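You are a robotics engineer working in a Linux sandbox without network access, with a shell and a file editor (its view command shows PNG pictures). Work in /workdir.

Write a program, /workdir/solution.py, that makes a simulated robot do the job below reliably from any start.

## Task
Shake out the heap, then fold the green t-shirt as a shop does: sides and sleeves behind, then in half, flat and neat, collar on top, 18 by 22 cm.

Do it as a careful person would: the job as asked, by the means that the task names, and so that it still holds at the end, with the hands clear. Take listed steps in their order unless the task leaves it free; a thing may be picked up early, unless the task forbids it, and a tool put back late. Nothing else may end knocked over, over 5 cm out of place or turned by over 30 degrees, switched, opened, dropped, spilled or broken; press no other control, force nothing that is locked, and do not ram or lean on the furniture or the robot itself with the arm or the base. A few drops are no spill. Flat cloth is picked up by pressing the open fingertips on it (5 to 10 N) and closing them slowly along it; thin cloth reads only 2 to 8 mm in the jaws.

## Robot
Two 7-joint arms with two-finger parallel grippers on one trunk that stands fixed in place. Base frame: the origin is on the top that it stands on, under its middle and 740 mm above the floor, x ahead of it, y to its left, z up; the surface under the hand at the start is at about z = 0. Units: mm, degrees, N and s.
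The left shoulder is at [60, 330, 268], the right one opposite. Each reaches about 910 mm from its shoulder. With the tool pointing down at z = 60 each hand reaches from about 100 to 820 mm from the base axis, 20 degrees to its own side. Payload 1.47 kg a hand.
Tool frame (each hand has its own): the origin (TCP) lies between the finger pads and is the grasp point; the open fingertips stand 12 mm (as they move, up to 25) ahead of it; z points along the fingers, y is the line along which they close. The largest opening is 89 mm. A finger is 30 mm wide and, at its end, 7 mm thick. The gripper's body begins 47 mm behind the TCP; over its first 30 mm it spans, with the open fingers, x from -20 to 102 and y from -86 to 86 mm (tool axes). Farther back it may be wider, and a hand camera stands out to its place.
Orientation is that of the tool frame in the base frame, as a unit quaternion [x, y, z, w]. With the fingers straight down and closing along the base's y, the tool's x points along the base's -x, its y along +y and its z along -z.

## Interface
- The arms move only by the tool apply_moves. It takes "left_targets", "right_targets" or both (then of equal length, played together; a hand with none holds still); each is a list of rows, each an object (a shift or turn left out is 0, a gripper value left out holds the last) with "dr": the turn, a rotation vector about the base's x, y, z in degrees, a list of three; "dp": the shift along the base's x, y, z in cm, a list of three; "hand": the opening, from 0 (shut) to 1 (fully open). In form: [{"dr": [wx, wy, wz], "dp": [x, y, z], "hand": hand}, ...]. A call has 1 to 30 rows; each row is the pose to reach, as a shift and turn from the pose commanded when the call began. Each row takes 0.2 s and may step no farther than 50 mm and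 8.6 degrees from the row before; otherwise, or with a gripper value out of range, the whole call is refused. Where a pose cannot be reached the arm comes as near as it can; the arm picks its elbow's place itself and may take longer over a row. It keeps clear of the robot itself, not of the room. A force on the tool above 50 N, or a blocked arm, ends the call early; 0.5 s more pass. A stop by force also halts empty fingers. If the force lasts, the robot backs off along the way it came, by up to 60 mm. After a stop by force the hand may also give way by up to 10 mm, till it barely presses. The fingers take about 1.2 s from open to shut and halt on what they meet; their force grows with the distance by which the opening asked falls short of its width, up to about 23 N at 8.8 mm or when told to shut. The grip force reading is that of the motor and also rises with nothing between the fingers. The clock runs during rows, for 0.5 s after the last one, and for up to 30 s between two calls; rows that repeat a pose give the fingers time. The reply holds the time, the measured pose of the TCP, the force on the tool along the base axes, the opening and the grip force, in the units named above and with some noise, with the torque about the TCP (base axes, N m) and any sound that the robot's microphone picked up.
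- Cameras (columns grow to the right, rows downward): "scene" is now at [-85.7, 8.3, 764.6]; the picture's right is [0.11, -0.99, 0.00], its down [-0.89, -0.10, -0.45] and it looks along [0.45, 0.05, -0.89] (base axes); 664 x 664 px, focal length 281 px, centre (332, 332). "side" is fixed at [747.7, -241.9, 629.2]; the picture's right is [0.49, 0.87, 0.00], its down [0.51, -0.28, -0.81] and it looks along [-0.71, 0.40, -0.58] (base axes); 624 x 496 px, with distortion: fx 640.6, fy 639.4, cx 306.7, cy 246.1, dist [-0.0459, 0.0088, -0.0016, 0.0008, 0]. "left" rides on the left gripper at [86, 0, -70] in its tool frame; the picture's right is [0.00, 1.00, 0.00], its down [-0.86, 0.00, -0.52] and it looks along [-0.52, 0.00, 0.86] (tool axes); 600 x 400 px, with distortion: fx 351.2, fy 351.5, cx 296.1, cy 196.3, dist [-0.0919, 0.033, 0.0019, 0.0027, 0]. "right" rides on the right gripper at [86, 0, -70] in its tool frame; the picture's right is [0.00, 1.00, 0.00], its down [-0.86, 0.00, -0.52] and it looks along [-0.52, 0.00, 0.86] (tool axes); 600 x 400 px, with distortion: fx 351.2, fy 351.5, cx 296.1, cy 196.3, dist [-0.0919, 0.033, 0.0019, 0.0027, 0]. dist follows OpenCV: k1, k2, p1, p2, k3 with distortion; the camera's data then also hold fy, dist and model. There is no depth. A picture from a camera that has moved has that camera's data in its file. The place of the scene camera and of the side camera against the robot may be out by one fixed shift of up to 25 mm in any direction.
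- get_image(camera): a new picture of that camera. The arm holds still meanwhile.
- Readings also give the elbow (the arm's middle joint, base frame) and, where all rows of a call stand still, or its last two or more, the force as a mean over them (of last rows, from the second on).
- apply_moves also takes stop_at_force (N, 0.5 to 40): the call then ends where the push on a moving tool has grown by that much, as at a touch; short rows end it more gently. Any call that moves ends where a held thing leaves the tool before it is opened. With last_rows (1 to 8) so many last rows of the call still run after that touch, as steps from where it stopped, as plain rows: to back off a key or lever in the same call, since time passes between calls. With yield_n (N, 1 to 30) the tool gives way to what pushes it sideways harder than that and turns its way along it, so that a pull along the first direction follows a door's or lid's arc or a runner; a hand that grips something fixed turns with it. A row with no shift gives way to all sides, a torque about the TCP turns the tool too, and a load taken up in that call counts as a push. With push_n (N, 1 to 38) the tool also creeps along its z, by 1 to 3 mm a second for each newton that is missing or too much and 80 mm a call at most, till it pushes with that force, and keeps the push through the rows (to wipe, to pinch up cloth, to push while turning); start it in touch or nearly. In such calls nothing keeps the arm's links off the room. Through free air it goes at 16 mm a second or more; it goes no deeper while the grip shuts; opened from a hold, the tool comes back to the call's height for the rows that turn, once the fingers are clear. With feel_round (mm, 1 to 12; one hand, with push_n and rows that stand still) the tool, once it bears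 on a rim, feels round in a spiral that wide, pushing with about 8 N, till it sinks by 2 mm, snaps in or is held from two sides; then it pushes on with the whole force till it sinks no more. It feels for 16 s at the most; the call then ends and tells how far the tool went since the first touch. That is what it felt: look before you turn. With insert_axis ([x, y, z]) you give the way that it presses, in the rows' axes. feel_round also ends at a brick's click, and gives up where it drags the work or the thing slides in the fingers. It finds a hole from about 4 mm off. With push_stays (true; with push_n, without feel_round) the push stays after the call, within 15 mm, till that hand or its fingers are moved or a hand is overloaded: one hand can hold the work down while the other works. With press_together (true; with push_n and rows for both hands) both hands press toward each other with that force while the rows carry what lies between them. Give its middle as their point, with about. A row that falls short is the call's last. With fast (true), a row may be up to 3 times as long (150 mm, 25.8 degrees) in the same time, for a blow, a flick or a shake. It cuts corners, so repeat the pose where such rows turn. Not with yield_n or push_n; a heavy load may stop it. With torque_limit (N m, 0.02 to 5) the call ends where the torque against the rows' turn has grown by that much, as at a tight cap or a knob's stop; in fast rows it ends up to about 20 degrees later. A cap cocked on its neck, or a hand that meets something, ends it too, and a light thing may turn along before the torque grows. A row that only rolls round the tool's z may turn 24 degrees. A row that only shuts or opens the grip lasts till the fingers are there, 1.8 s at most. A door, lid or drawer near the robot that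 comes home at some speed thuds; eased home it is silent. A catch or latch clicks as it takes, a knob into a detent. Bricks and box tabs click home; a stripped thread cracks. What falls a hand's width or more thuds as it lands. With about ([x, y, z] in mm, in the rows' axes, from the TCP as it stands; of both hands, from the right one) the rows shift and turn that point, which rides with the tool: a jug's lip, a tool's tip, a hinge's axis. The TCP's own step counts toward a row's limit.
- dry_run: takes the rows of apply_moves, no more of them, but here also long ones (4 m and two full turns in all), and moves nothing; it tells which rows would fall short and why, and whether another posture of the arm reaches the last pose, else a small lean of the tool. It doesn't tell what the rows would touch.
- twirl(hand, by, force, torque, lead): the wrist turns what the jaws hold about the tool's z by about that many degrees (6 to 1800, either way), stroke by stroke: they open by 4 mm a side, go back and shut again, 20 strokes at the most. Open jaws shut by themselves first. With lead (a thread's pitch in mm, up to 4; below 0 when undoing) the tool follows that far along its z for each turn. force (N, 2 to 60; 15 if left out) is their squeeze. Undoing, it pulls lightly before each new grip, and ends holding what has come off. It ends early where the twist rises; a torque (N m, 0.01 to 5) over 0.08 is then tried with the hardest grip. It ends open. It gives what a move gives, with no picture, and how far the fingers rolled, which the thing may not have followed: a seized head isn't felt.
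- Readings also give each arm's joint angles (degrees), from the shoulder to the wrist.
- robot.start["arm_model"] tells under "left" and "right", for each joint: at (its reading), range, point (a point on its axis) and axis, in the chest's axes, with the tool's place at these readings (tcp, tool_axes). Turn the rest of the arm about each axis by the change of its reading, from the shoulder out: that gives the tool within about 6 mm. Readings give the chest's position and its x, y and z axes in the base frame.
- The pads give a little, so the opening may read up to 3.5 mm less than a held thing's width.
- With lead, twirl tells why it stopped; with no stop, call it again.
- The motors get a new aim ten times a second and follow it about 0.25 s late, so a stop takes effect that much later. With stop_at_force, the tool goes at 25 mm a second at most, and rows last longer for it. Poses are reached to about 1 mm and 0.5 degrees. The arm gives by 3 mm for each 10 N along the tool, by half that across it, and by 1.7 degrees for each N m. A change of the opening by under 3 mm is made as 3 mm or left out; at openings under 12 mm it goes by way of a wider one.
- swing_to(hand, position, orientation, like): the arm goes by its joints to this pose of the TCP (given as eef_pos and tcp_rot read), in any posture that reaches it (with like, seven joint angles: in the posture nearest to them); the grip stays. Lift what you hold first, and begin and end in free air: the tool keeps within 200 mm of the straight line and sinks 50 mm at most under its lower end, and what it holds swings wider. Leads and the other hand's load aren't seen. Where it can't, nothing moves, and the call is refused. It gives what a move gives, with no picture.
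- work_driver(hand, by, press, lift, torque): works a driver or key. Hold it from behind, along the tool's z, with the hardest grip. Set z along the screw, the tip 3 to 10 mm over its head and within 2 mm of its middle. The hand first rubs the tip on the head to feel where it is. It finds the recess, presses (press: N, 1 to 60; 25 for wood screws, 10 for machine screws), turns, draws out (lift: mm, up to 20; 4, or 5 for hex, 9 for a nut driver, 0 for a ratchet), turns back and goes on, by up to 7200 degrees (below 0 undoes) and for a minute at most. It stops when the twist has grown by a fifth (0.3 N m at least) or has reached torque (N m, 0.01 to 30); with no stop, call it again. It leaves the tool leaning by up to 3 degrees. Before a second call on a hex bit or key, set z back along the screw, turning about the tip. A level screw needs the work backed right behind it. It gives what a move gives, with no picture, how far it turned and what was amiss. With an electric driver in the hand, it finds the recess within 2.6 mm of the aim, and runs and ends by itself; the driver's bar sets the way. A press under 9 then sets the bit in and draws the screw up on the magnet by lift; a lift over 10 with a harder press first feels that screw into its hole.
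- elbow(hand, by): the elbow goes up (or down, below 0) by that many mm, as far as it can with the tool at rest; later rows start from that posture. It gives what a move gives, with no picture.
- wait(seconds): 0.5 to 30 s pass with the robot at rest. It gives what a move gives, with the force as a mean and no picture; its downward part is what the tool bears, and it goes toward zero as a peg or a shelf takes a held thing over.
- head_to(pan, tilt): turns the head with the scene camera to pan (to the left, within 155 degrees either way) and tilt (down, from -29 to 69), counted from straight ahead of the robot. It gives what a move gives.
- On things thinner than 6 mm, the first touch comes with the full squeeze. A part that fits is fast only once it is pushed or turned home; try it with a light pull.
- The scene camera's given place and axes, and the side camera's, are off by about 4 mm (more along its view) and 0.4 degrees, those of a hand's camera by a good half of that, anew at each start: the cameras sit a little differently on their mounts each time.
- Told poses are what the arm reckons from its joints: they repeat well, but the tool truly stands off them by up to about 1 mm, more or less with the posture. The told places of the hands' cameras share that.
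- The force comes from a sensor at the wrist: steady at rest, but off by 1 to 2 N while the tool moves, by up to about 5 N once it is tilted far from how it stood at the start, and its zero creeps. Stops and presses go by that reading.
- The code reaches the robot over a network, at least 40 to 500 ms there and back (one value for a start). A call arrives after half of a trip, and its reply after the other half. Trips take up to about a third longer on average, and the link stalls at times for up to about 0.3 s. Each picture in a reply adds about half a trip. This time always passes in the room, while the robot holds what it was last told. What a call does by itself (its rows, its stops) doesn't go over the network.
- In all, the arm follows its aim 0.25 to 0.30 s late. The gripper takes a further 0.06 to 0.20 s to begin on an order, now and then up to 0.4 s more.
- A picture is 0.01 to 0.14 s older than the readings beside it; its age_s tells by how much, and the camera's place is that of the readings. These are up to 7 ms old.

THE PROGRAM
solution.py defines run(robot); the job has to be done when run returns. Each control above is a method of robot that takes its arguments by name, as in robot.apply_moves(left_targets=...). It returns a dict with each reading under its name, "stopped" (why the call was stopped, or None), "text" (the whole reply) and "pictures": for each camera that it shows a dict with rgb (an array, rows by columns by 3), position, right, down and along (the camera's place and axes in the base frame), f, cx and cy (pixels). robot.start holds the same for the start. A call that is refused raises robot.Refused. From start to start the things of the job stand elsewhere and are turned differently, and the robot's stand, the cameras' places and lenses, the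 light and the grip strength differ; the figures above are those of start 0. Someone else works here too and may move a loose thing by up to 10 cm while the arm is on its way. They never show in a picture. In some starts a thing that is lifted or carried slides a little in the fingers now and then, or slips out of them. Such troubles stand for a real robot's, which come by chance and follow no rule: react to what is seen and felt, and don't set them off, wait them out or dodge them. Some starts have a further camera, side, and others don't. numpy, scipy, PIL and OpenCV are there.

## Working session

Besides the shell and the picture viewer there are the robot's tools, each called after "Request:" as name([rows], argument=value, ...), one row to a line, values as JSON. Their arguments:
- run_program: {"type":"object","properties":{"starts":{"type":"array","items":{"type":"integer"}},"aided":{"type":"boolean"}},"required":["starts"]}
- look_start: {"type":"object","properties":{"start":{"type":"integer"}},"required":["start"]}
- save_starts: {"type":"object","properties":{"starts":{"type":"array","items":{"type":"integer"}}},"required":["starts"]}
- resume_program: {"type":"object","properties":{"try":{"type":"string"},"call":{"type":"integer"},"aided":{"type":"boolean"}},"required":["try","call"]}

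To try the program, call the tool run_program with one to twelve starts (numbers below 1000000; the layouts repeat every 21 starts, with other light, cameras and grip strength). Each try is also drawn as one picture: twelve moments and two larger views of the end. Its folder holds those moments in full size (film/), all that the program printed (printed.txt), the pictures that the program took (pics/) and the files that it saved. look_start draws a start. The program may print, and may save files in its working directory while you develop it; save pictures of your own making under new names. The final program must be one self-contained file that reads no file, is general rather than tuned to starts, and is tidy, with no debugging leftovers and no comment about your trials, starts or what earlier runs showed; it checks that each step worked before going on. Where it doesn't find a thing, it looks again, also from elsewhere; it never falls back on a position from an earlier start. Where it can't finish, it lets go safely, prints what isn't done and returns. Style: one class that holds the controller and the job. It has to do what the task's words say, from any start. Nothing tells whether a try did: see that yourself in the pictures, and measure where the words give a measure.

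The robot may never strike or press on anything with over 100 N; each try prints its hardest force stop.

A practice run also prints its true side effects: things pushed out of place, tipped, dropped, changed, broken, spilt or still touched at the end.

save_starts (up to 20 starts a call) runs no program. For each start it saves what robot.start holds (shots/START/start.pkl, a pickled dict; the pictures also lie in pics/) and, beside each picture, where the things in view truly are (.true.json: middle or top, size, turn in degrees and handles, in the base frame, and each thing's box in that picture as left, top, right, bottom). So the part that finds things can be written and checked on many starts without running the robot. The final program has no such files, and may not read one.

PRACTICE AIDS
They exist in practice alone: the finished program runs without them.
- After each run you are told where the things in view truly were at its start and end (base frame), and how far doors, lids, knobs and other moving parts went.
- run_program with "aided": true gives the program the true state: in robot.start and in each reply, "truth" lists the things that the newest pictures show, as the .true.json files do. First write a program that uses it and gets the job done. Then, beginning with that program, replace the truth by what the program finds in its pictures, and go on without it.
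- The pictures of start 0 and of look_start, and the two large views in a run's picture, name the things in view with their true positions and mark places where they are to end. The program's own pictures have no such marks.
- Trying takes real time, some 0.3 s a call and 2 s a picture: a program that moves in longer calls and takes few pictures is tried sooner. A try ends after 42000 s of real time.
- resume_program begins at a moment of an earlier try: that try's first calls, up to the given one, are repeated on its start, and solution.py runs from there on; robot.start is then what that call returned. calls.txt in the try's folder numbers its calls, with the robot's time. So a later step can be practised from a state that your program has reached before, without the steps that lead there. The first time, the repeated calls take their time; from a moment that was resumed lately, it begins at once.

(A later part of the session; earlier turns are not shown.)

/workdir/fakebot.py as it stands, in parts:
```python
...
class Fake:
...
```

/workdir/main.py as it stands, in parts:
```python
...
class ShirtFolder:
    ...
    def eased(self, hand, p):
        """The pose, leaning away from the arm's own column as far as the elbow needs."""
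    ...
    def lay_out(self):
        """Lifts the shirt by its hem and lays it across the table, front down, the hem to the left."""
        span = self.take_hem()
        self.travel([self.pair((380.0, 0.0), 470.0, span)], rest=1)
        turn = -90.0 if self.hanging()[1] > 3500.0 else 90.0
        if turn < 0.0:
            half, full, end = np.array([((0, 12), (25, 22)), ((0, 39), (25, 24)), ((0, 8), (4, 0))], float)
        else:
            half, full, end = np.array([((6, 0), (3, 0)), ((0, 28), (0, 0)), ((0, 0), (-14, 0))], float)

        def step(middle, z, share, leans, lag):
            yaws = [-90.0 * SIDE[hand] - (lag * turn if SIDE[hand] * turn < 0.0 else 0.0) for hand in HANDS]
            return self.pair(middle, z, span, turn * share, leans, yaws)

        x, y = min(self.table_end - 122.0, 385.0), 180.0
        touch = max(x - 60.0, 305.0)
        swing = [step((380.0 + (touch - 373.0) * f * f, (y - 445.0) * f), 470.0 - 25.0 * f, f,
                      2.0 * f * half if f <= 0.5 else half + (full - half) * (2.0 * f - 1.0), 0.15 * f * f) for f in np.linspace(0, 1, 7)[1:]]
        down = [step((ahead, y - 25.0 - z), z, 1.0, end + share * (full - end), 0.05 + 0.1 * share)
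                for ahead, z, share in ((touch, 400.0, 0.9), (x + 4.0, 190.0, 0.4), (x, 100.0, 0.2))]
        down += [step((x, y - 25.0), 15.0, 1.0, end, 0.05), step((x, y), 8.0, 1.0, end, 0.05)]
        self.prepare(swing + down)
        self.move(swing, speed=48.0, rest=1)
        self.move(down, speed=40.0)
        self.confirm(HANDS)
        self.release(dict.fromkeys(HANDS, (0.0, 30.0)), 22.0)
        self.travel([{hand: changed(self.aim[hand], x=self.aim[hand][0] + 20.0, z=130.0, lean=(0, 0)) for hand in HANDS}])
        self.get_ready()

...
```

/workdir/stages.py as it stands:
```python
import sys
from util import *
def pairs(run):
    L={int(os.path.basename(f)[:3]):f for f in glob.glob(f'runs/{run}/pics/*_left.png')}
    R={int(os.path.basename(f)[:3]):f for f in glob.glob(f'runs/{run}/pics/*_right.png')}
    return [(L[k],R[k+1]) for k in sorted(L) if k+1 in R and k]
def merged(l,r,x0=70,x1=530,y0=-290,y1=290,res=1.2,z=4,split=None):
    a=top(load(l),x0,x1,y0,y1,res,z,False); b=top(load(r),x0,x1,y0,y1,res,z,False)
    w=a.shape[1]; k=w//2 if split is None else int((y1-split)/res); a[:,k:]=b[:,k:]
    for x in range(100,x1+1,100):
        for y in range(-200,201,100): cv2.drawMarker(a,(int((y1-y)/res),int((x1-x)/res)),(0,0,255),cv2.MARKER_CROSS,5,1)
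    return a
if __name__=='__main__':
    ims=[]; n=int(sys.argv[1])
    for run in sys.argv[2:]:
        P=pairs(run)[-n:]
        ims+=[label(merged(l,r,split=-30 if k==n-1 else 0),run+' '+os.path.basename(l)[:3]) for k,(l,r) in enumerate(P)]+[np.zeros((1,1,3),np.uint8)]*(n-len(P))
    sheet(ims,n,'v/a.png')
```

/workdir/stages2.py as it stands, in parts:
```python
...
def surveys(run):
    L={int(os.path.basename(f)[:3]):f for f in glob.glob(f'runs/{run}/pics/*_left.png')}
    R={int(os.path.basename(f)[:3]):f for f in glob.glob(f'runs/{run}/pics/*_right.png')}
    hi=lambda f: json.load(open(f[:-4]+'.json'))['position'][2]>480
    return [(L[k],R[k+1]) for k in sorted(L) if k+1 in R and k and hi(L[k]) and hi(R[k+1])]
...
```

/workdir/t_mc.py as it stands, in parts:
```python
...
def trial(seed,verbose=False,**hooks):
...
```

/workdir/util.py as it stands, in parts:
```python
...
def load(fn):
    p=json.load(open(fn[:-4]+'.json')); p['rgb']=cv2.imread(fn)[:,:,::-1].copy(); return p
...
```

```bash
cd /workdir && python - <<'EOF'
s=open('main.py').read()
def rep(a,b):
    global s
    assert s.count(a)==1,(s.count(a),a)
    s=s.replace(a,b)
rep('''x=self.aim[hand][0] + 20.0, z=130.0, lean=(0, 0))''','''x=np.clip(self.aim[hand][0], 215.0, 490.0), z=130.0, lean=(0, 0))''')
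open('main.py','w').write(s)
EOF
cat main.py dev.py > solution.py
cat > t_dbg3.py <<'EOF'
import sys,numpy as np, t_mc, fakebot, solution as S
old=fakebot.Fake.apply_moves
def am(s,**k):
    w=s.worst['miss']; s.worst['miss']=0; r=old(s,**k)
    who=[f for f in (sys._getframe(j).f_code.co_name for j in range(1,7)) if f not in ('move','travel','call')][:2]
    if s.worst['miss']>4: print(who,round(s.worst['miss']),[np.round(r[h+'_eef_pos']).tolist() for h in S.HANDS],s.q['left'].round(),s.q['right'].round(),file=sys.stderr)
    s.worst['miss']=max(w,s.worst['miss']); return r
fakebot.Fake.apply_moves=am
for k in sys.argv[1:]: t_mc.trial(int(k))
EOF
(timeout 500 python t_dbg3.py 6 23 48 37 42 49 > v/mc1.txt 2>&1 & timeout 500 python t_dbg3.py 0 3 8 12 17 40 45 > v/mc2.txt 2>&1; wait); cat v/mc1.txt v/mc2.txt | cut -c1-300; python -c "
import pickle;s=pickle.load(open('shots/0/start.pkl','rb'));print(s['arm_model']['left']['range'])"
```

```text
['am', 'lay_out'] 9 [[197.0, 176.0, 35.0], [471.0, 180.0, 32.0]] [ 32. -31.  27. 181.  29.  30.  31.] [ 39.  46.  19.  87. -36.  45. -99.]
['am', 'release'] 9 [[203.0, 208.0, 71.0], [471.0, 210.0, 72.0]] [ 18. -26.  20. 167.  16.  57.  24.] [  41.   47.   20.   79.  -34.   52. -101.]
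6 458.0 t 201 calls 88 {'miss': 9, 'room': -3, 'arms': 21} ready 2 ok
['am', 'lay_out'] 12 [[191.0, 175.0, 35.0], [465.0, 180.0, 32.0]] [ 29. -34.  37. 181.  38.  33.  27.] [ 37.  46.  22.  88. -39.  45. -96.]
['am', 'release'] 11 [[197.0, 207.0, 71.0], [465.0, 210.0, 72.0]] [ 10. -27.  29. 167.  20.  59.  21.] [ 39.  47.  24.  80. -37.  53. -99.]
23 452.0 t 221 calls 99 {'miss': 12, 'room': -4, 'arms': 20} ready 2 ok
['am', 'lay_out'] 13 [[191.0, 174.0, 36.0], [465.0, 180.0, 32.0]] [ 30. -33.  35. 181.  36.  32.  28.] [ 38.  46.  20.  88. -38.  45. -97.]
['am', 'release'] 13 [[197.0, 207.0, 71.0], [465.0, 210.0, 72.0]] [ 12. -27.  28. 167.  19.  59.  21.] [ 41.  47.  22.  80. -35.  52. -99.]
48 452.0 t 196 calls 88 {'miss': 13, 'room': -4, 'arms': 21} ready 2 ok
['am', 'lay_out'] 10 [[190.0, 176.0, 35.0], [465.0, 180.0, 32.0]] [ 28. -34.  37. 181.  39.  33.  27.] [  42.   45.   15.   89.  -33.   43. -100.]
['am', 'release'] 9 [[197.0, 207.0, 71.0], [465.0, 210.0, 72.0]] [ 10. -28.  30. 167.  21.  59.  20.] [  44.   46.   17.   80.  -31.   51. -102.]
37 452.0 t 228 calls 101 {'miss': 10, 'room': -5, 'arms': 18} ready 2 ok
['am', 'lay_out'] 10 [[191.0, 176.0, 35.0], [465.0, 180.0, 32.0]] [ 28. -34.  37. 181.  39.  33.  27.] [ 35.  47.  25.  88. -42.  46. -95.]
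['am', 'release'] 10 [[197.0, 207.0, 71.0], [465.0, 210.0, 72.0]] [ 10. -28.  30. 167.  21.  59.  20.] [ 38.  48.  27.  79. -39.  54. -98.]
42 452.0 t 225 calls 99 {'miss': 10, 'room': -5, 'arms': 15} ready 2 ok
['am', 'lay_out'] 9 [[190.0, 176.0, 35.0], [465.0, 180.0, 32.0]] [ 28. -34.  37. 181.  39.  33.  27.] [  42.   45.   15.   89.  -33.   43. -100.]
['am', 'release'] 9 [[197.0, 207.0, 71.0], [465.0, 210.0, 72.0]] [ 10. -28.  30. 167.  21.  59.  20.] [  44.   46.   17.   80.  -31.   51. -102.]
49 452.0 t 210 calls 92 {'miss': 9, 'room': -5, 'arms': 19} ready 2 ok
0 505.0 t 198 calls 87 {'miss': 2, 'room': -4, 'arms': 18} ready 2 ok
3 505.0 t 175 calls 77 {'miss': 2, 'room': -5, 'arms': 18} ready 2 ok
8 500.0 t 177 calls 78 {'miss': 2, 'room': -14, 'arms': 19} ready 2 ok
12 500.0 t 171 calls 76 {'miss': 2, 'room': -7, 'arms': 20} ready 2 ok
17 500.0 t 220 calls 97 {'miss': 2, 'room': -5, 'arms': 22} ready 2 ok
40 500.0 t 226 calls 100 {'miss': 2, 'room': -3, 'arms': 18} ready 2 ok
45 505.0 t 198 calls 87 {'miss': 2, 'room': -14, 'arms': 13} ready 2 ok
[[-175.0, 175.0], [-116.0, 118.0], [-175.0, 175.0], [-3.0, 181.0], [-175.0, 175.0], [-95.0, 178.0], [-175.0, 175.0]]
```

```bash
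cd /workdir && python - <<'EOF'
s=open('main.py').read()
def rep(a,b):
    global s
    assert s.count(a)==1,(s.count(a),a)
    s=s.replace(a,b)
rep('''        down += [step((x, y - 25.0), 15.0, 1.0, end, 0.05), step((x, y), 8.0, 1.0, end, 0.05)]
''','''        down += [{hand: self.eased(hand, p) for hand, p in step((x, y - short), z, 1.0, end, 0.05).items()} for short, z in ((25.0, 15.0), (0.0, 8.0))]
''')
open('main.py','w').write(s)
EOF
cat main.py dev.py > solution.py
(timeout 570 python t_dbg3.py $(seq 0 29) > v/mc1.txt 2>&1 & timeout 570 python t_dbg3.py $(seq 30 59) > v/mc2.txt 2>&1; wait); cat v/mc1.txt v/mc2.txt | cut -c1-300
```

```text
0 505.0 t 198 calls 87 {'miss': 2, 'room': -4, 'arms': 18} ready 2 ok
1 458.0 t 204 calls 90 {'miss': 2, 'room': -3, 'arms': 25} ready 2 ok
2 505.0 t 171 calls 75 {'miss': 2, 'room': -8, 'arms': 20} ready 2 ok
3 505.0 t 175 calls 77 {'miss': 2, 'room': -5, 'arms': 18} ready 2 ok
4 500.0 t 227 calls 98 {'miss': 2, 'room': -5, 'arms': 19} ready 2 ok
5 500.0 t 230 calls 100 {'miss': 2, 'room': -6, 'arms': 14} ready 2 ok
6 458.0 t 201 calls 88 {'miss': 2, 'room': -3, 'arms': 21} ready 2 ok
7 505.0 t 195 calls 87 {'miss': 2, 'room': -3, 'arms': 22} ready 2 ok
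8 500.0 t 177 calls 78 {'miss': 2, 'room': -14, 'arms': 19} ready 2 ok
9 458.0 t 227 calls 99 {'miss': 2, 'room': -5, 'arms': 21} ready 2 ok
10 505.0 t 220 calls 98 {'miss': 2, 'room': -7, 'arms': 19} ready 2 ok
11 452.0 t 173 calls 77 {'miss': 2, 'room': -5, 'arms': 19} ready 2 ok
12 500.0 t 171 calls 76 {'miss': 2, 'room': -7, 'arms': 20} ready 2 ok
13 505.0 t 222 calls 97 {'miss': 2, 'room': -8, 'arms': 19} ready 2 ok
14 452.0 t 227 calls 100 {'miss': 4, 'room': -6, 'arms': 19} ready 2 ok
15 505.0 t 224 calls 99 {'miss': 2, 'room': -5, 'arms': 22} ready 2 ok
16 500.0 t 203 calls 88 {'miss': 2, 'room': -6, 'arms': 18} ready 2 ok
17 500.0 t 220 calls 97 {'miss': 2, 'room': -5, 'arms': 22} ready 2 ok
18 505.0 t 194 calls 85 {'miss': 2, 'room': -8, 'arms': 16} ready 2 ok
19 500.0 t 196 calls 86 {'miss': 2, 'room': -3, 'arms': 24} ready 2 ok
20 505.0 t 178 calls 79 {'miss': 2, 'room': -4, 'arms': 18} ready 2 ok
21 458.0 t 226 calls 99 {'miss': 2, 'room': -3, 'arms': 23} ready 2 ok
22 505.0 t 200 calls 88 {'miss': 2, 'room': -4, 'arms': 23} ready 2 ok
23 452.0 t 222 calls 100 {'miss': 2, 'room': -2, 'arms': 20} ready 2 ok
24 458.0 t 180 calls 78 {'miss': 2, 'room': -4, 'arms': 20} ready 2 ok
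25 500.0 t 173 calls 77 {'miss': 2, 'room': -6, 'arms': 19} ready 2 ok
26 505.0 t 200 calls 88 {'miss': 2, 'room': -4, 'arms': 19} ready 2 ok
27 452.0 t 232 calls 100 {'miss': 2, 'room': -2, 'arms': 25} ready 2 ok
28 500.0 t 225 calls 97 {'miss': 2, 'room': -6, 'arms': 15} ready 2 ok
29 505.0 t 174 calls 76 {'miss': 1, 'room': -6, 'arms': 15} ready 2 ok
['am', 'pinch'] 5 [[395.0, -207.0, 28.0], [264.0, -216.0, 27.0]] [ 41.  56.  26.  70. -18.  67.  70.] [  20.  -17.    9.  175.   22.   25. -175.]
30 452.0 t 177 calls 77 {'miss': 5, 'room': -3, 'arms': 26} ready 2 ok
31 500.0 t 228 calls 98 {'miss': 2, 'room': -6, 'arms': 16} ready 2 ok
32 505.0 t 169 calls 75 {'miss': 2, 'room': -8, 'arms': 16} ready 2 ok
33 505.0 t 195 calls 86 {'miss': 2, 'room': -5, 'arms': 18} ready 2 ok
34 452.0 t 180 calls 78 {'miss': 2, 'room': -6, 'arms': 19} ready 2 ok
35 452.0 t 199 calls 87 {'miss': 2, 'room': -5, 'arms': 20} ready 2 ok
36 458.0 t 171 calls 76 {'miss': 2, 'room': -4, 'arms': 21} ready 2 ok
37 452.0 t 226 calls 100 {'miss': 2, 'room': -5, 'arms': 18} ready 2 ok
38 452.0 t 202 calls 89 {'miss': 2, 'room': -3, 'arms': 21} ready 2 ok
39 505.0 t 196 calls 86 {'miss': 2, 'room': -4, 'arms': 18} ready 2 ok
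40 500.0 t 226 calls 100 {'miss': 2, 'room': -3, 'arms': 18} ready 2 ok
41 500.0 t 223 calls 98 {'miss': 2, 'room': -5, 'arms': 20} ready 2 ok
42 452.0 t 223 calls 98 {'miss': 2, 'room': -3, 'arms': 15} ready 2 ok
43 500.0 t 191 calls 85 {'miss': 2, 'room': -8, 'arms': 19} ready 2 ok
44 500.0 t 173 calls 76 {'miss': 2, 'room': -3, 'arms': 23} ready 2 ok
45 505.0 t 198 calls 87 {'miss': 2, 'room': -14, 'arms': 13} ready 2 ok
46 500.0 t 223 calls 97 {'miss': 2, 'room': -2, 'arms': 23} ready 2 ok
['am', 'pinch'] 7 [[391.0, -191.0, 28.0], [260.0, -203.0, 27.0]] [ 35.  54.  32.  76. -24.  66.  73.] [  18.  -17.   16.  174.   26.   25. -175.]
47 452.0 t 234 calls 102 {'miss': 7, 'room': -6, 'arms': 20} ready 2 ok
48 452.0 t 194 calls 87 {'miss': 2, 'room': -4, 'arms': 21} ready 2 ok
49 452.0 t 208 calls 91 {'miss': 2, 'room': -4, 'arms': 19} ready 2 ok
50 505.0 t 223 calls 99 {'miss': 2, 'room': -8, 'arms': 18} ready 2 ok
51 458.0 t 222 calls 99 {'miss': 2, 'room': -6, 'arms': 20} ready 2 ok
52 505.0 t 197 calls 87 {'miss': 2, 'room': -8, 'arms': 18} ready 2 ok
53 505.0 t 171 calls 76 {'miss': 1, 'room': -5, 'arms': 19} ready 2 ok
54 458.0 t 174 calls 77 {'miss': 2, 'room': -5, 'arms': 14} ready 2 ok
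55 505.0 t 221 calls 97 {'miss': 2, 'room': -4, 'arms': 18} ready 2 ok
56 458.0 t 232 calls 100 {'miss': 2, 'room': -5, 'arms': 16} ready 2 ok
57 452.0 t 321 calls 141 {'miss': 2, 'room': 5, 'arms': 40} ready 2 the hem has not come free [] {'left': [325, 82, -1, -19, 0, 0, 0], 'right': [357, -145, 30, 0, 20, -12, 0]}
58 500.0 t 169 calls 75 {'miss': 2, 'room': -5, 'arms': 15} ready 2 ok
59 505.0 t 193 calls 86 {'miss': 2, 'room': -8, 'arms': 18} ready 2 ok
```

Request:
run_program(starts=[211,215,221,216,218,227], aided=true)

```text
start 211: the program ran to its end; ended at 333 s after 164 calls; force stops 0; side effects: fair tee is still touched; picture: runs/014_start211/film.png
truly, at the start (base frame, mm): green t-shirt middle [259.0, -51.0, 28.0], its own corners (two of the hem, then the upper outer ends) [[312.0, -90.0, 2.0], [315.0, 2.0, 2.0], [295.0, 38.0, 1.0], [272.0, -144.0, 1.0]], the middle of its top edge [172.0, 2.0, 2.0], 20% lying open
truly, at the end (base frame, mm): green t-shirt middle [381.0, 2.0, 409.0], its own corners (two of the hem, then the upper outer ends) [[349.0, -125.0, 239.0], [382.0, -194.0, 476.0], [417.0, -16.0, 324.0], [334.0, 181.0, 306.0]], the middle of its top edge [419.0, 185.0, 487.0], 25% lying open
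Trouble in shaking out: the arms have too little room for a move.
Shaking out did not work; beginning anew.
capped
table end 459.0

start 215: the program ran to its end; ended at 399 s after 216 calls; force stops 0; side effects: none; picture: runs/014_start215/film.png
truly, at the start (base frame, mm): green t-shirt middle [273.0, -110.0, 28.0], its own corners (two of the hem, then the upper outer ends) [[334.0, -134.0, 2.0], [315.0, -44.0, 2.0], [287.0, -14.0, 1.0], [309.0, -196.0, 1.0]], the middle of its top edge [176.0, -80.0, 2.0], 20% lying open
truly, at the end (base frame, mm): green t-shirt middle [299.0, 118.0, 13.0], its own corners (two of the hem, then the upper outer ends) [[253.0, 212.0, 10.0], [300.0, 208.0, 12.0], [327.0, 131.0, 15.0], [307.0, 120.0, 28.0]], the middle of its top edge [314.0, 223.0, 13.0], 26% lying open
flat? [332. 200.] [0.999 0.05 ] 3.3 68 0.0
one side? [282. 204.] [0.996 0.091] 3.1 -96 -0.031 2
one side? [282. 204.] [0.996 0.091] 3.1 -96 -0.031 2
one side? [179. 202.] [0.998 0.059] 3.3 -101 0.007 2
strip? [175. 432.] 0.92
folded? [185. 211.] 0.9 13520.0
folded? [182. 217.] 0.91 12752.0
The shirt is folded.
table end 457.0

start 221: the program ran to its end; ended at 471 s after 246 calls; force stops 0; side effects: fair tee is still touched; picture: runs/014_start221/film.png
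truly, at the start (base frame, mm): green t-shirt middle [184.0, -47.0, 28.0], its own corners (two of the hem, then the upper outer ends) [[249.0, -56.0, 2.0], [209.0, 27.0, 2.0], [175.0, 49.0, 1.0], [239.0, -122.0, 1.0]], the middle of its top edge [83.0, -40.0, 2.0], 20% lying open
truly, at the end (base frame, mm): green t-shirt middle [387.0, 2.0, 385.0], its own corners (two of the hem, then the upper outer ends) [[391.0, 235.0, 480.0], [376.0, 52.0, 301.0], [376.0, -242.0, 488.0], [402.0, 120.0, 210.0]], the middle of its top edge [383.0, -113.0, 277.0], 19% lying open
Shaking out did not work; beginning anew.
flat? [348. 199.] [1.    0.011] 3.4 40 0.0
one side? [286. 200.] [1.    0.025] 1.9 -80 -0.012 4
one side? [286. 200.] [1.    0.025] 1.9 -80 -0.012 4
one side? [207. 199.] [1.    0.023] 2.7 -84 -0.035 6
strip? [179. 430.] 0.92
folded? [203. 210.] 0.89 12244.0
folded? [201. 215.] 0.91 11992.0
folded? [201. 215.] 0.91 11992.0
folded? [202. 217.] 0.89 11864.0
Patting flat did not work; beginning anew.
capped
table end 459.0

start 216: the program ran to its end; ended at 332 s after 183 calls; force stops 0; side effects: fair tee is still touched; picture: runs/014_start216/film.png
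truly, at the start (base frame, mm): green t-shirt middle [160.0, 35.0, 28.0], its own corners (two of the hem, then the upper outer ends) [[96.0, 50.0, 2.0], [128.0, -36.0, 2.0], [160.0, -62.0, 1.0], [112.0, 115.0, 1.0]], the middle of its top edge [261.0, 18.0, 2.0], 21% lying open
truly, at the end (base frame, mm): green t-shirt middle [384.0, -12.0, 282.0], its own corners (two of the hem, then the upper outer ends) [[376.0, 137.0, 493.0], [371.0, -122.0, 488.0], [322.0, -166.0, 157.0], [460.0, 119.0, 154.0]], the middle of its top edge [368.0, 8.0, 78.0], 16% lying open
flat? [393. 204.] [ 1.    -0.008] 3.7 38 0.0
one side? [290. 206.] [1.    0.012] 4.4 -83 -0.021 3
one side? [290. 206.] [1.    0.012] 4.4 -83 -0.021 3
one side? [253. 208.] [1.    0.008] 4.2 -82 -0.017 1
strip? [182. 436.] 0.93
folded? [208. 212.] 0.92 13784.0
strip? [208. 212.] 0.92
Folding in half did not work; beginning anew.
capped
table end 509.0

start 218: the program ran to its end; ended at 332 s after 178 calls; force stops 0; side effects: fair tee is still touched; picture: runs/014_start218/film.png
truly, at the start (base frame, mm): green t-shirt middle [252.0, 11.0, 28.0], its own corners (two of the hem, then the upper outer ends) [[312.0, -16.0, 2.0], [297.0, 74.0, 2.0], [270.0, 105.0, 1.0], [284.0, -77.0, 1.0]], the middle of its top edge [156.0, 46.0, 2.0], 21% lying open
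truly, at the end (base frame, mm): green t-shirt middle [383.0, -11.0, 335.0], its own corners (two of the hem, then the upper outer ends) [[414.0, -233.0, 289.0], [401.0, -150.0, 473.0], [377.0, 181.0, 488.0], [375.0, -21.0, 74.0]], the middle of its top edge [382.0, 167.0, 256.0], 15% lying open
flat? [383. 202.] [ 0.999 -0.049] 6.2 36 0.0
one side? [302. 206.] [ 0.999 -0.034] 3.6 -89 -0.006 1
one side? [302. 206.] [ 0.999 -0.034] 3.6 -89 -0.006 1
one side? [243. 207.] [ 1.    -0.007] 3.2 -90 0.007 2
strip? [204. 426.] 0.86
one side? [263. 211.] [ 1.    -0.011] 9.3 -25 -0.055 1
Folding the far side did not work; beginning anew.
capped
table end 503.0

start 227: the program ran to its end; ended at 333 s after 155 calls; force stops 0; side effects: fair tee is still touched; picture: runs/014_start227/film.png
truly, at the start (base frame, mm): green t-shirt middle [285.0, -71.0, 28.0], its own corners (two of the hem, then the upper outer ends) [[350.0, -80.0, 2.0], [310.0, 3.0, 2.0], [276.0, 25.0, 1.0], [340.0, -146.0, 1.0]], the middle of its top edge [184.0, -64.0, 2.0], 21% lying open
truly, at the end (base frame, mm): green t-shirt middle [353.0, -43.0, 10.0], its own corners (two of the hem, then the upper outer ends) [[237.0, 13.0, 12.0], [430.0, 205.0, 21.0], [235.0, 31.0, 1.0], [388.0, -193.0, 11.0]], the middle of its top edge [270.0, -188.0, 4.0], 49% lying open
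Trouble in shaking out: the hem has not come free.
capped
table end 503.0
```

```bash
cd /workdir && ls runs/014_start215 runs/014_start215/pics | head -80
```

```text
runs/014_start215:
calls.txt
film
film.png
log.txt
pics
printed.txt
solution.py

runs/014_start215/pics:
000_left.json
000_left.png
000_right.json
000_right.png
000_scene.json
000_scene.png
000_side.json
000_side.png
005_left.json
005_left.png
006_right.json
006_right.png
019_left.json
019_left.png
029_scene.json
029_scene.png
035_right.json
035_right.png
047_scene.json
047_scene.png
053_left.json
053_left.png
065_scene.json
065_scene.png
071_right.json
071_right.png
081_scene.json
081_scene.png
087_left.json
087_left.png
097_scene.json
097_scene.png
103_right.json
103_right.png
112_scene.json
112_scene.png
117_left.json
117_left.png
127_scene.json
127_scene.png
132_right.json
132_right.png
142_scene.json
142_scene.png
147_left.json
147_left.png
151_left.json
151_left.png
152_right.json
152_right.png
154_left.json
154_left.png
155_right.json
155_right.png
163_scene.json
163_scene.png
173_left.json
173_left.png
174_right.json
174_right.png
176_left.json
176_left.png
177_right.json
177_right.png
183_left.json
183_left.png
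184_right.json
184_right.png
185_side.json
185_side.png
```

View /workdir/runs/014_start215/film.png

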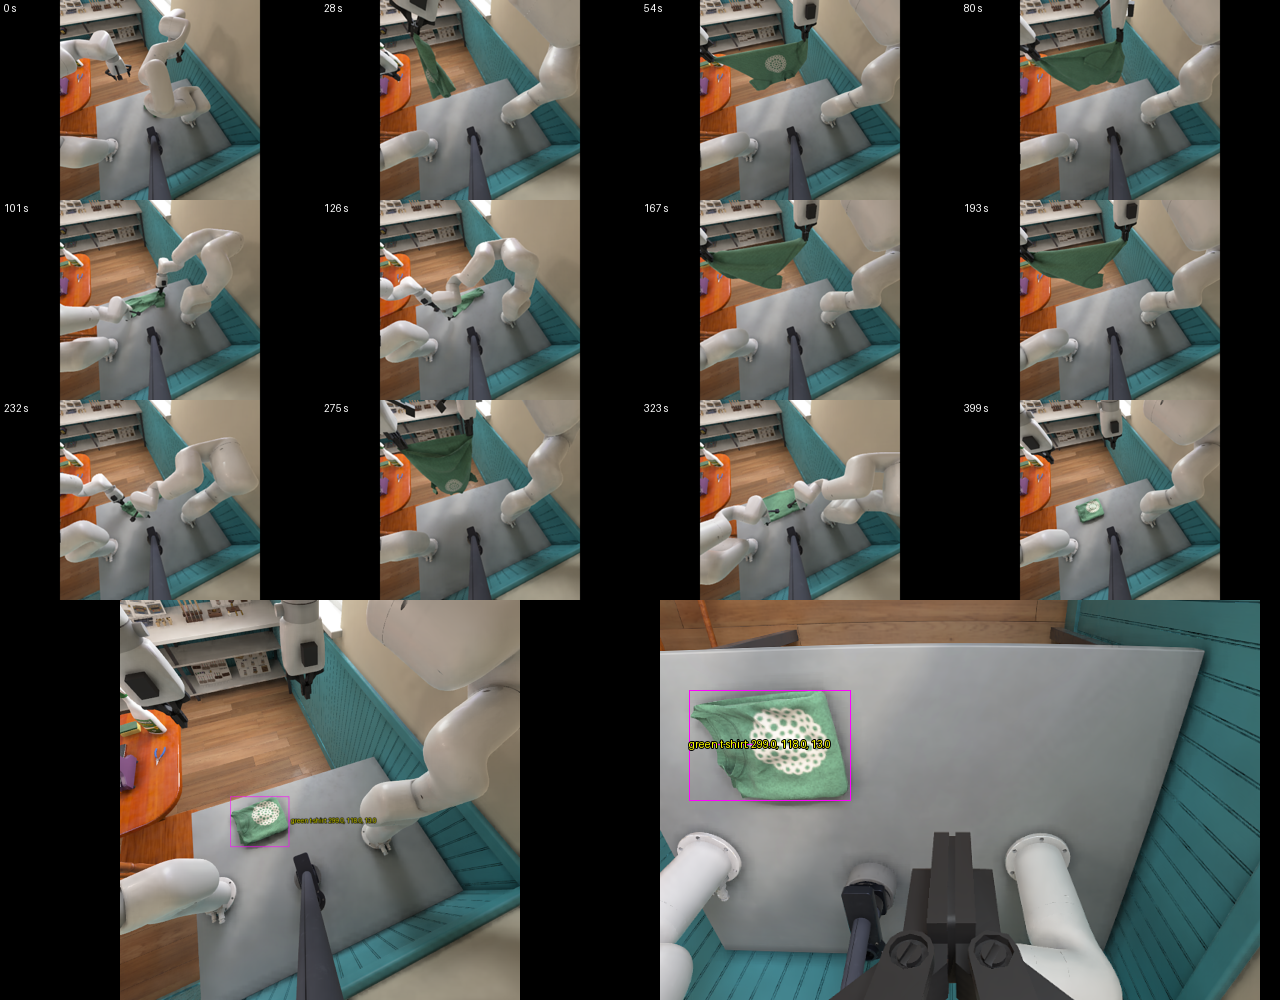

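```bash
cd /workdir && cat util.py seq.py stages2.py
```

```text
import numpy as np, cv2, json, pickle, glob, os
def project(p,P):
    P=np.asarray(P,float); d=P-np.asarray(p['position'])
    x=d@np.asarray(p['right']); y=d@np.asarray(p['down']); z=d@np.asarray(p['along'])
    ok=z>1; z=np.where(ok,z,1)
    x=x/z;y=y/z
    if p.get('dist') is not None:
        k1,k2,p1,p2,k3=p['dist']; r2=x*x+y*y; ok=ok&(r2<1.8)
        s=1+k1*r2+k2*r2*r2+k3*r2**3
        x,y=x*s+2*p1*x*y+p2*(r2+2*x*x), y*s+p1*(r2+2*y*y)+2*p2*x*y
    u=p['f']*x+p['cx']; v=p.get('fy',p['f'])*y+p['cy']
    return np.stack([np.where(ok,u,-1),np.where(ok,v,-1)],-1)
def top(p,x0=-400,x1=800,y0=-700,y1=700,res=2.,z=0,grid=True):
    xs=np.arange(x1,x0,-res); ys=np.arange(y1,y0,-res)
    X,Y=np.meshgrid(xs,ys,indexing='ij')
    uv=project(p,np.stack([X,Y,np.full_like(X,z)],-1)).astype(np.float32)
    im=cv2.remap(np.ascontiguousarray(p['rgb'][:,:,::-1]),uv[...,0],uv[...,1],cv2.INTER_CUBIC)
    if grid:
        for x in range(int(np.ceil(x0/100))*100,int(x1)+1,100):
            for y in range(int(np.ceil(y0/100))*100,int(y1)+1,100):
                cv2.drawMarker(im,(int((y1-y)/res),int((x1-x)/res)),(0,0,255) if (x==0 or y==0) else (0,255,255),cv2.MARKER_CROSS,5,1)
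    return im
def load(fn):
    p=json.load(open(fn[:-4]+'.json')); p['rgb']=cv2.imread(fn)[:,:,::-1].copy(); return p
def sheet(ims,cols,fn=None):
    h=max(i.shape[0] for i in ims); w=max(i.shape[1] for i in ims)
    rows=(len(ims)+cols-1)//cols
    S=np.zeros((rows*h,cols*w,3),np.uint8)
    for k,i in enumerate(ims):
        if i.ndim==2: i=cv2.cvtColor(i,cv2.COLOR_GRAY2BGR)
        S[k//cols*h:k//cols*h+i.shape[0],k%cols*w:k%cols*w+i.shape[1]]=i
    if fn: cv2.imwrite(fn,S)
    return S
def label(im,t):
    im=np.ascontiguousarray(im)
    cv2.putText(im,str(t),(5,18),0,0.55,(0,0,0),3); cv2.putText(im,str(t),(5,18),0,0.55,(0,255,255),1); return im
# per hold: head view of the hanging shirt + top view of the trailed shirt with the chosen tail
import sys,re,ast
from util import *
ims=[]; cols=int(sys.argv[1])
for run in sys.argv[2:]:
    run,*sl=run.split(':')
    files=sorted(glob.glob(f'runs/{run}/pics/*.png'))[3:]
    files=[f for f in files if not f.endswith('_side.png')]
    items=[]
    for k,f in enumerate(files):
        p=json.load(open(f[:-4]+'.json'))
        if f.endswith('scene.png') and k+1<len(files) and int(os.path.basename(f)[:3])>0:
            g=files[k+1]; q=json.load(open(g[:-4]+'.json'))
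            if q['position'][2]>480 and not g.endswith('scene.png'):
                P=load(f); ys=np.arange(300,-300,-2.5); zs=np.arange(520,0,-2.5); Z,Y=np.meshgrid(zs,ys,indexing='ij')
                uv=project(P,np.stack([np.full_like(Z,400.),Y,Z],-1)).astype(np.float32)
                a=cv2.remap(np.ascontiguousarray(P['rgb'][:,:,::-1]),uv[...,0],uv[...,1],cv2.INTER_CUBIC)
                b=top(load(g),90,510,-300,300,2.5,4,False)
                items.append(label(np.vstack([a,b]),run[9:]+' '+os.path.basename(f)[:3]+os.path.basename(g)[4]))
    if sl: items=items[slice(*map(int,sl[0].split('-')))]
    ims+=items+[np.zeros((1,1,3),np.uint8)]*(-len(items)%cols)
sheet(ims,cols,'v/a.png')
import sys
from util import *
from stages import merged
def surveys(run):
    L={int(os.path.basename(f)[:3]):f for f in glob.glob(f'runs/{run}/pics/*_left.png')}
    R={int(os.path.basename(f)[:3]):f for f in glob.glob(f'runs/{run}/pics/*_right.png')}
    hi=lambda f: json.load(open(f[:-4]+'.json'))['position'][2]>480
    return [(L[k],R[k+1]) for k in sorted(L) if k+1 in R and k and hi(L[k]) and hi(R[k+1])]
if __name__=='__main__':
    ims=[]; cols=int(sys.argv[1]); res=float(sys.argv[2])
    for a in sys.argv[3:]:
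        run,*sl=a.split(':'); P=surveys(run)
        if sl: P=[P[int(k)] for k in sl[0].split(',')]
        ims+=[label(merged(l,r,res=res,split=0),run[4:]+' '+os.path.basename(l)[:3]) for l,r in P]
    sheet(ims,cols,'v/a.png')
```

```bash
cd /workdir && python - <<'EOF'
from stages2 import *
for r in ('215','221','216','218'):
    print(r,[os.path.basename(l)[:3] for l,_ in surveys('014_start'+r)])
EOF
cat stages.py; python stages2.py 5 1.7 014_start215:-7,-6,-4,-3,-2 014_start221 014_start216 014_start218
```

```text
215 ['005', '151', '173', '188', '201', '215', '237', '239', '247', '249']
221 ['005', '075', '122', '147', '163', '176', '191', '213', '215', '223', '225', '233', '283']
216 ['005', '074', '099', '116', '128', '145', '168', '214']
218 ['005', '074', '099', '116', '128', '144', '209']
import sys
from util import *
def pairs(run):
    L={int(os.path.basename(f)[:3]):f for f in glob.glob(f'runs/{run}/pics/*_left.png')}
    R={int(os.path.basename(f)[:3]):f for f in glob.glob(f'runs/{run}/pics/*_right.png')}
    return [(L[k],R[k+1]) for k in sorted(L) if k+1 in R and k]
def merged(l,r,x0=70,x1=530,y0=-290,y1=290,res=1.2,z=4,split=None):
    a=top(load(l),x0,x1,y0,y1,res,z,False); b=top(load(r),x0,x1,y0,y1,res,z,False)
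    w=a.shape[1]; k=w//2 if split is None else int((y1-split)/res); a[:,k:]=b[:,k:]
    for x in range(100,x1+1,100):
        for y in range(-200,201,100): cv2.drawMarker(a,(int((y1-y)/res),int((x1-x)/res)),(0,0,255),cv2.MARKER_CROSS,5,1)
    return a
if __name__=='__main__':
    ims=[]; n=int(sys.argv[1])
    for run in sys.argv[2:]:
        P=pairs(run)[-n:]
        ims+=[label(merged(l,r,split=-30 if k==n-1 else 0),run+' '+os.path.basename(l)[:3]) for k,(l,r) in enumerate(P)]+[np.zeros((1,1,3),np.uint8)]*(n-len(P))
    sheet(ims,n,'v/a.png')
```

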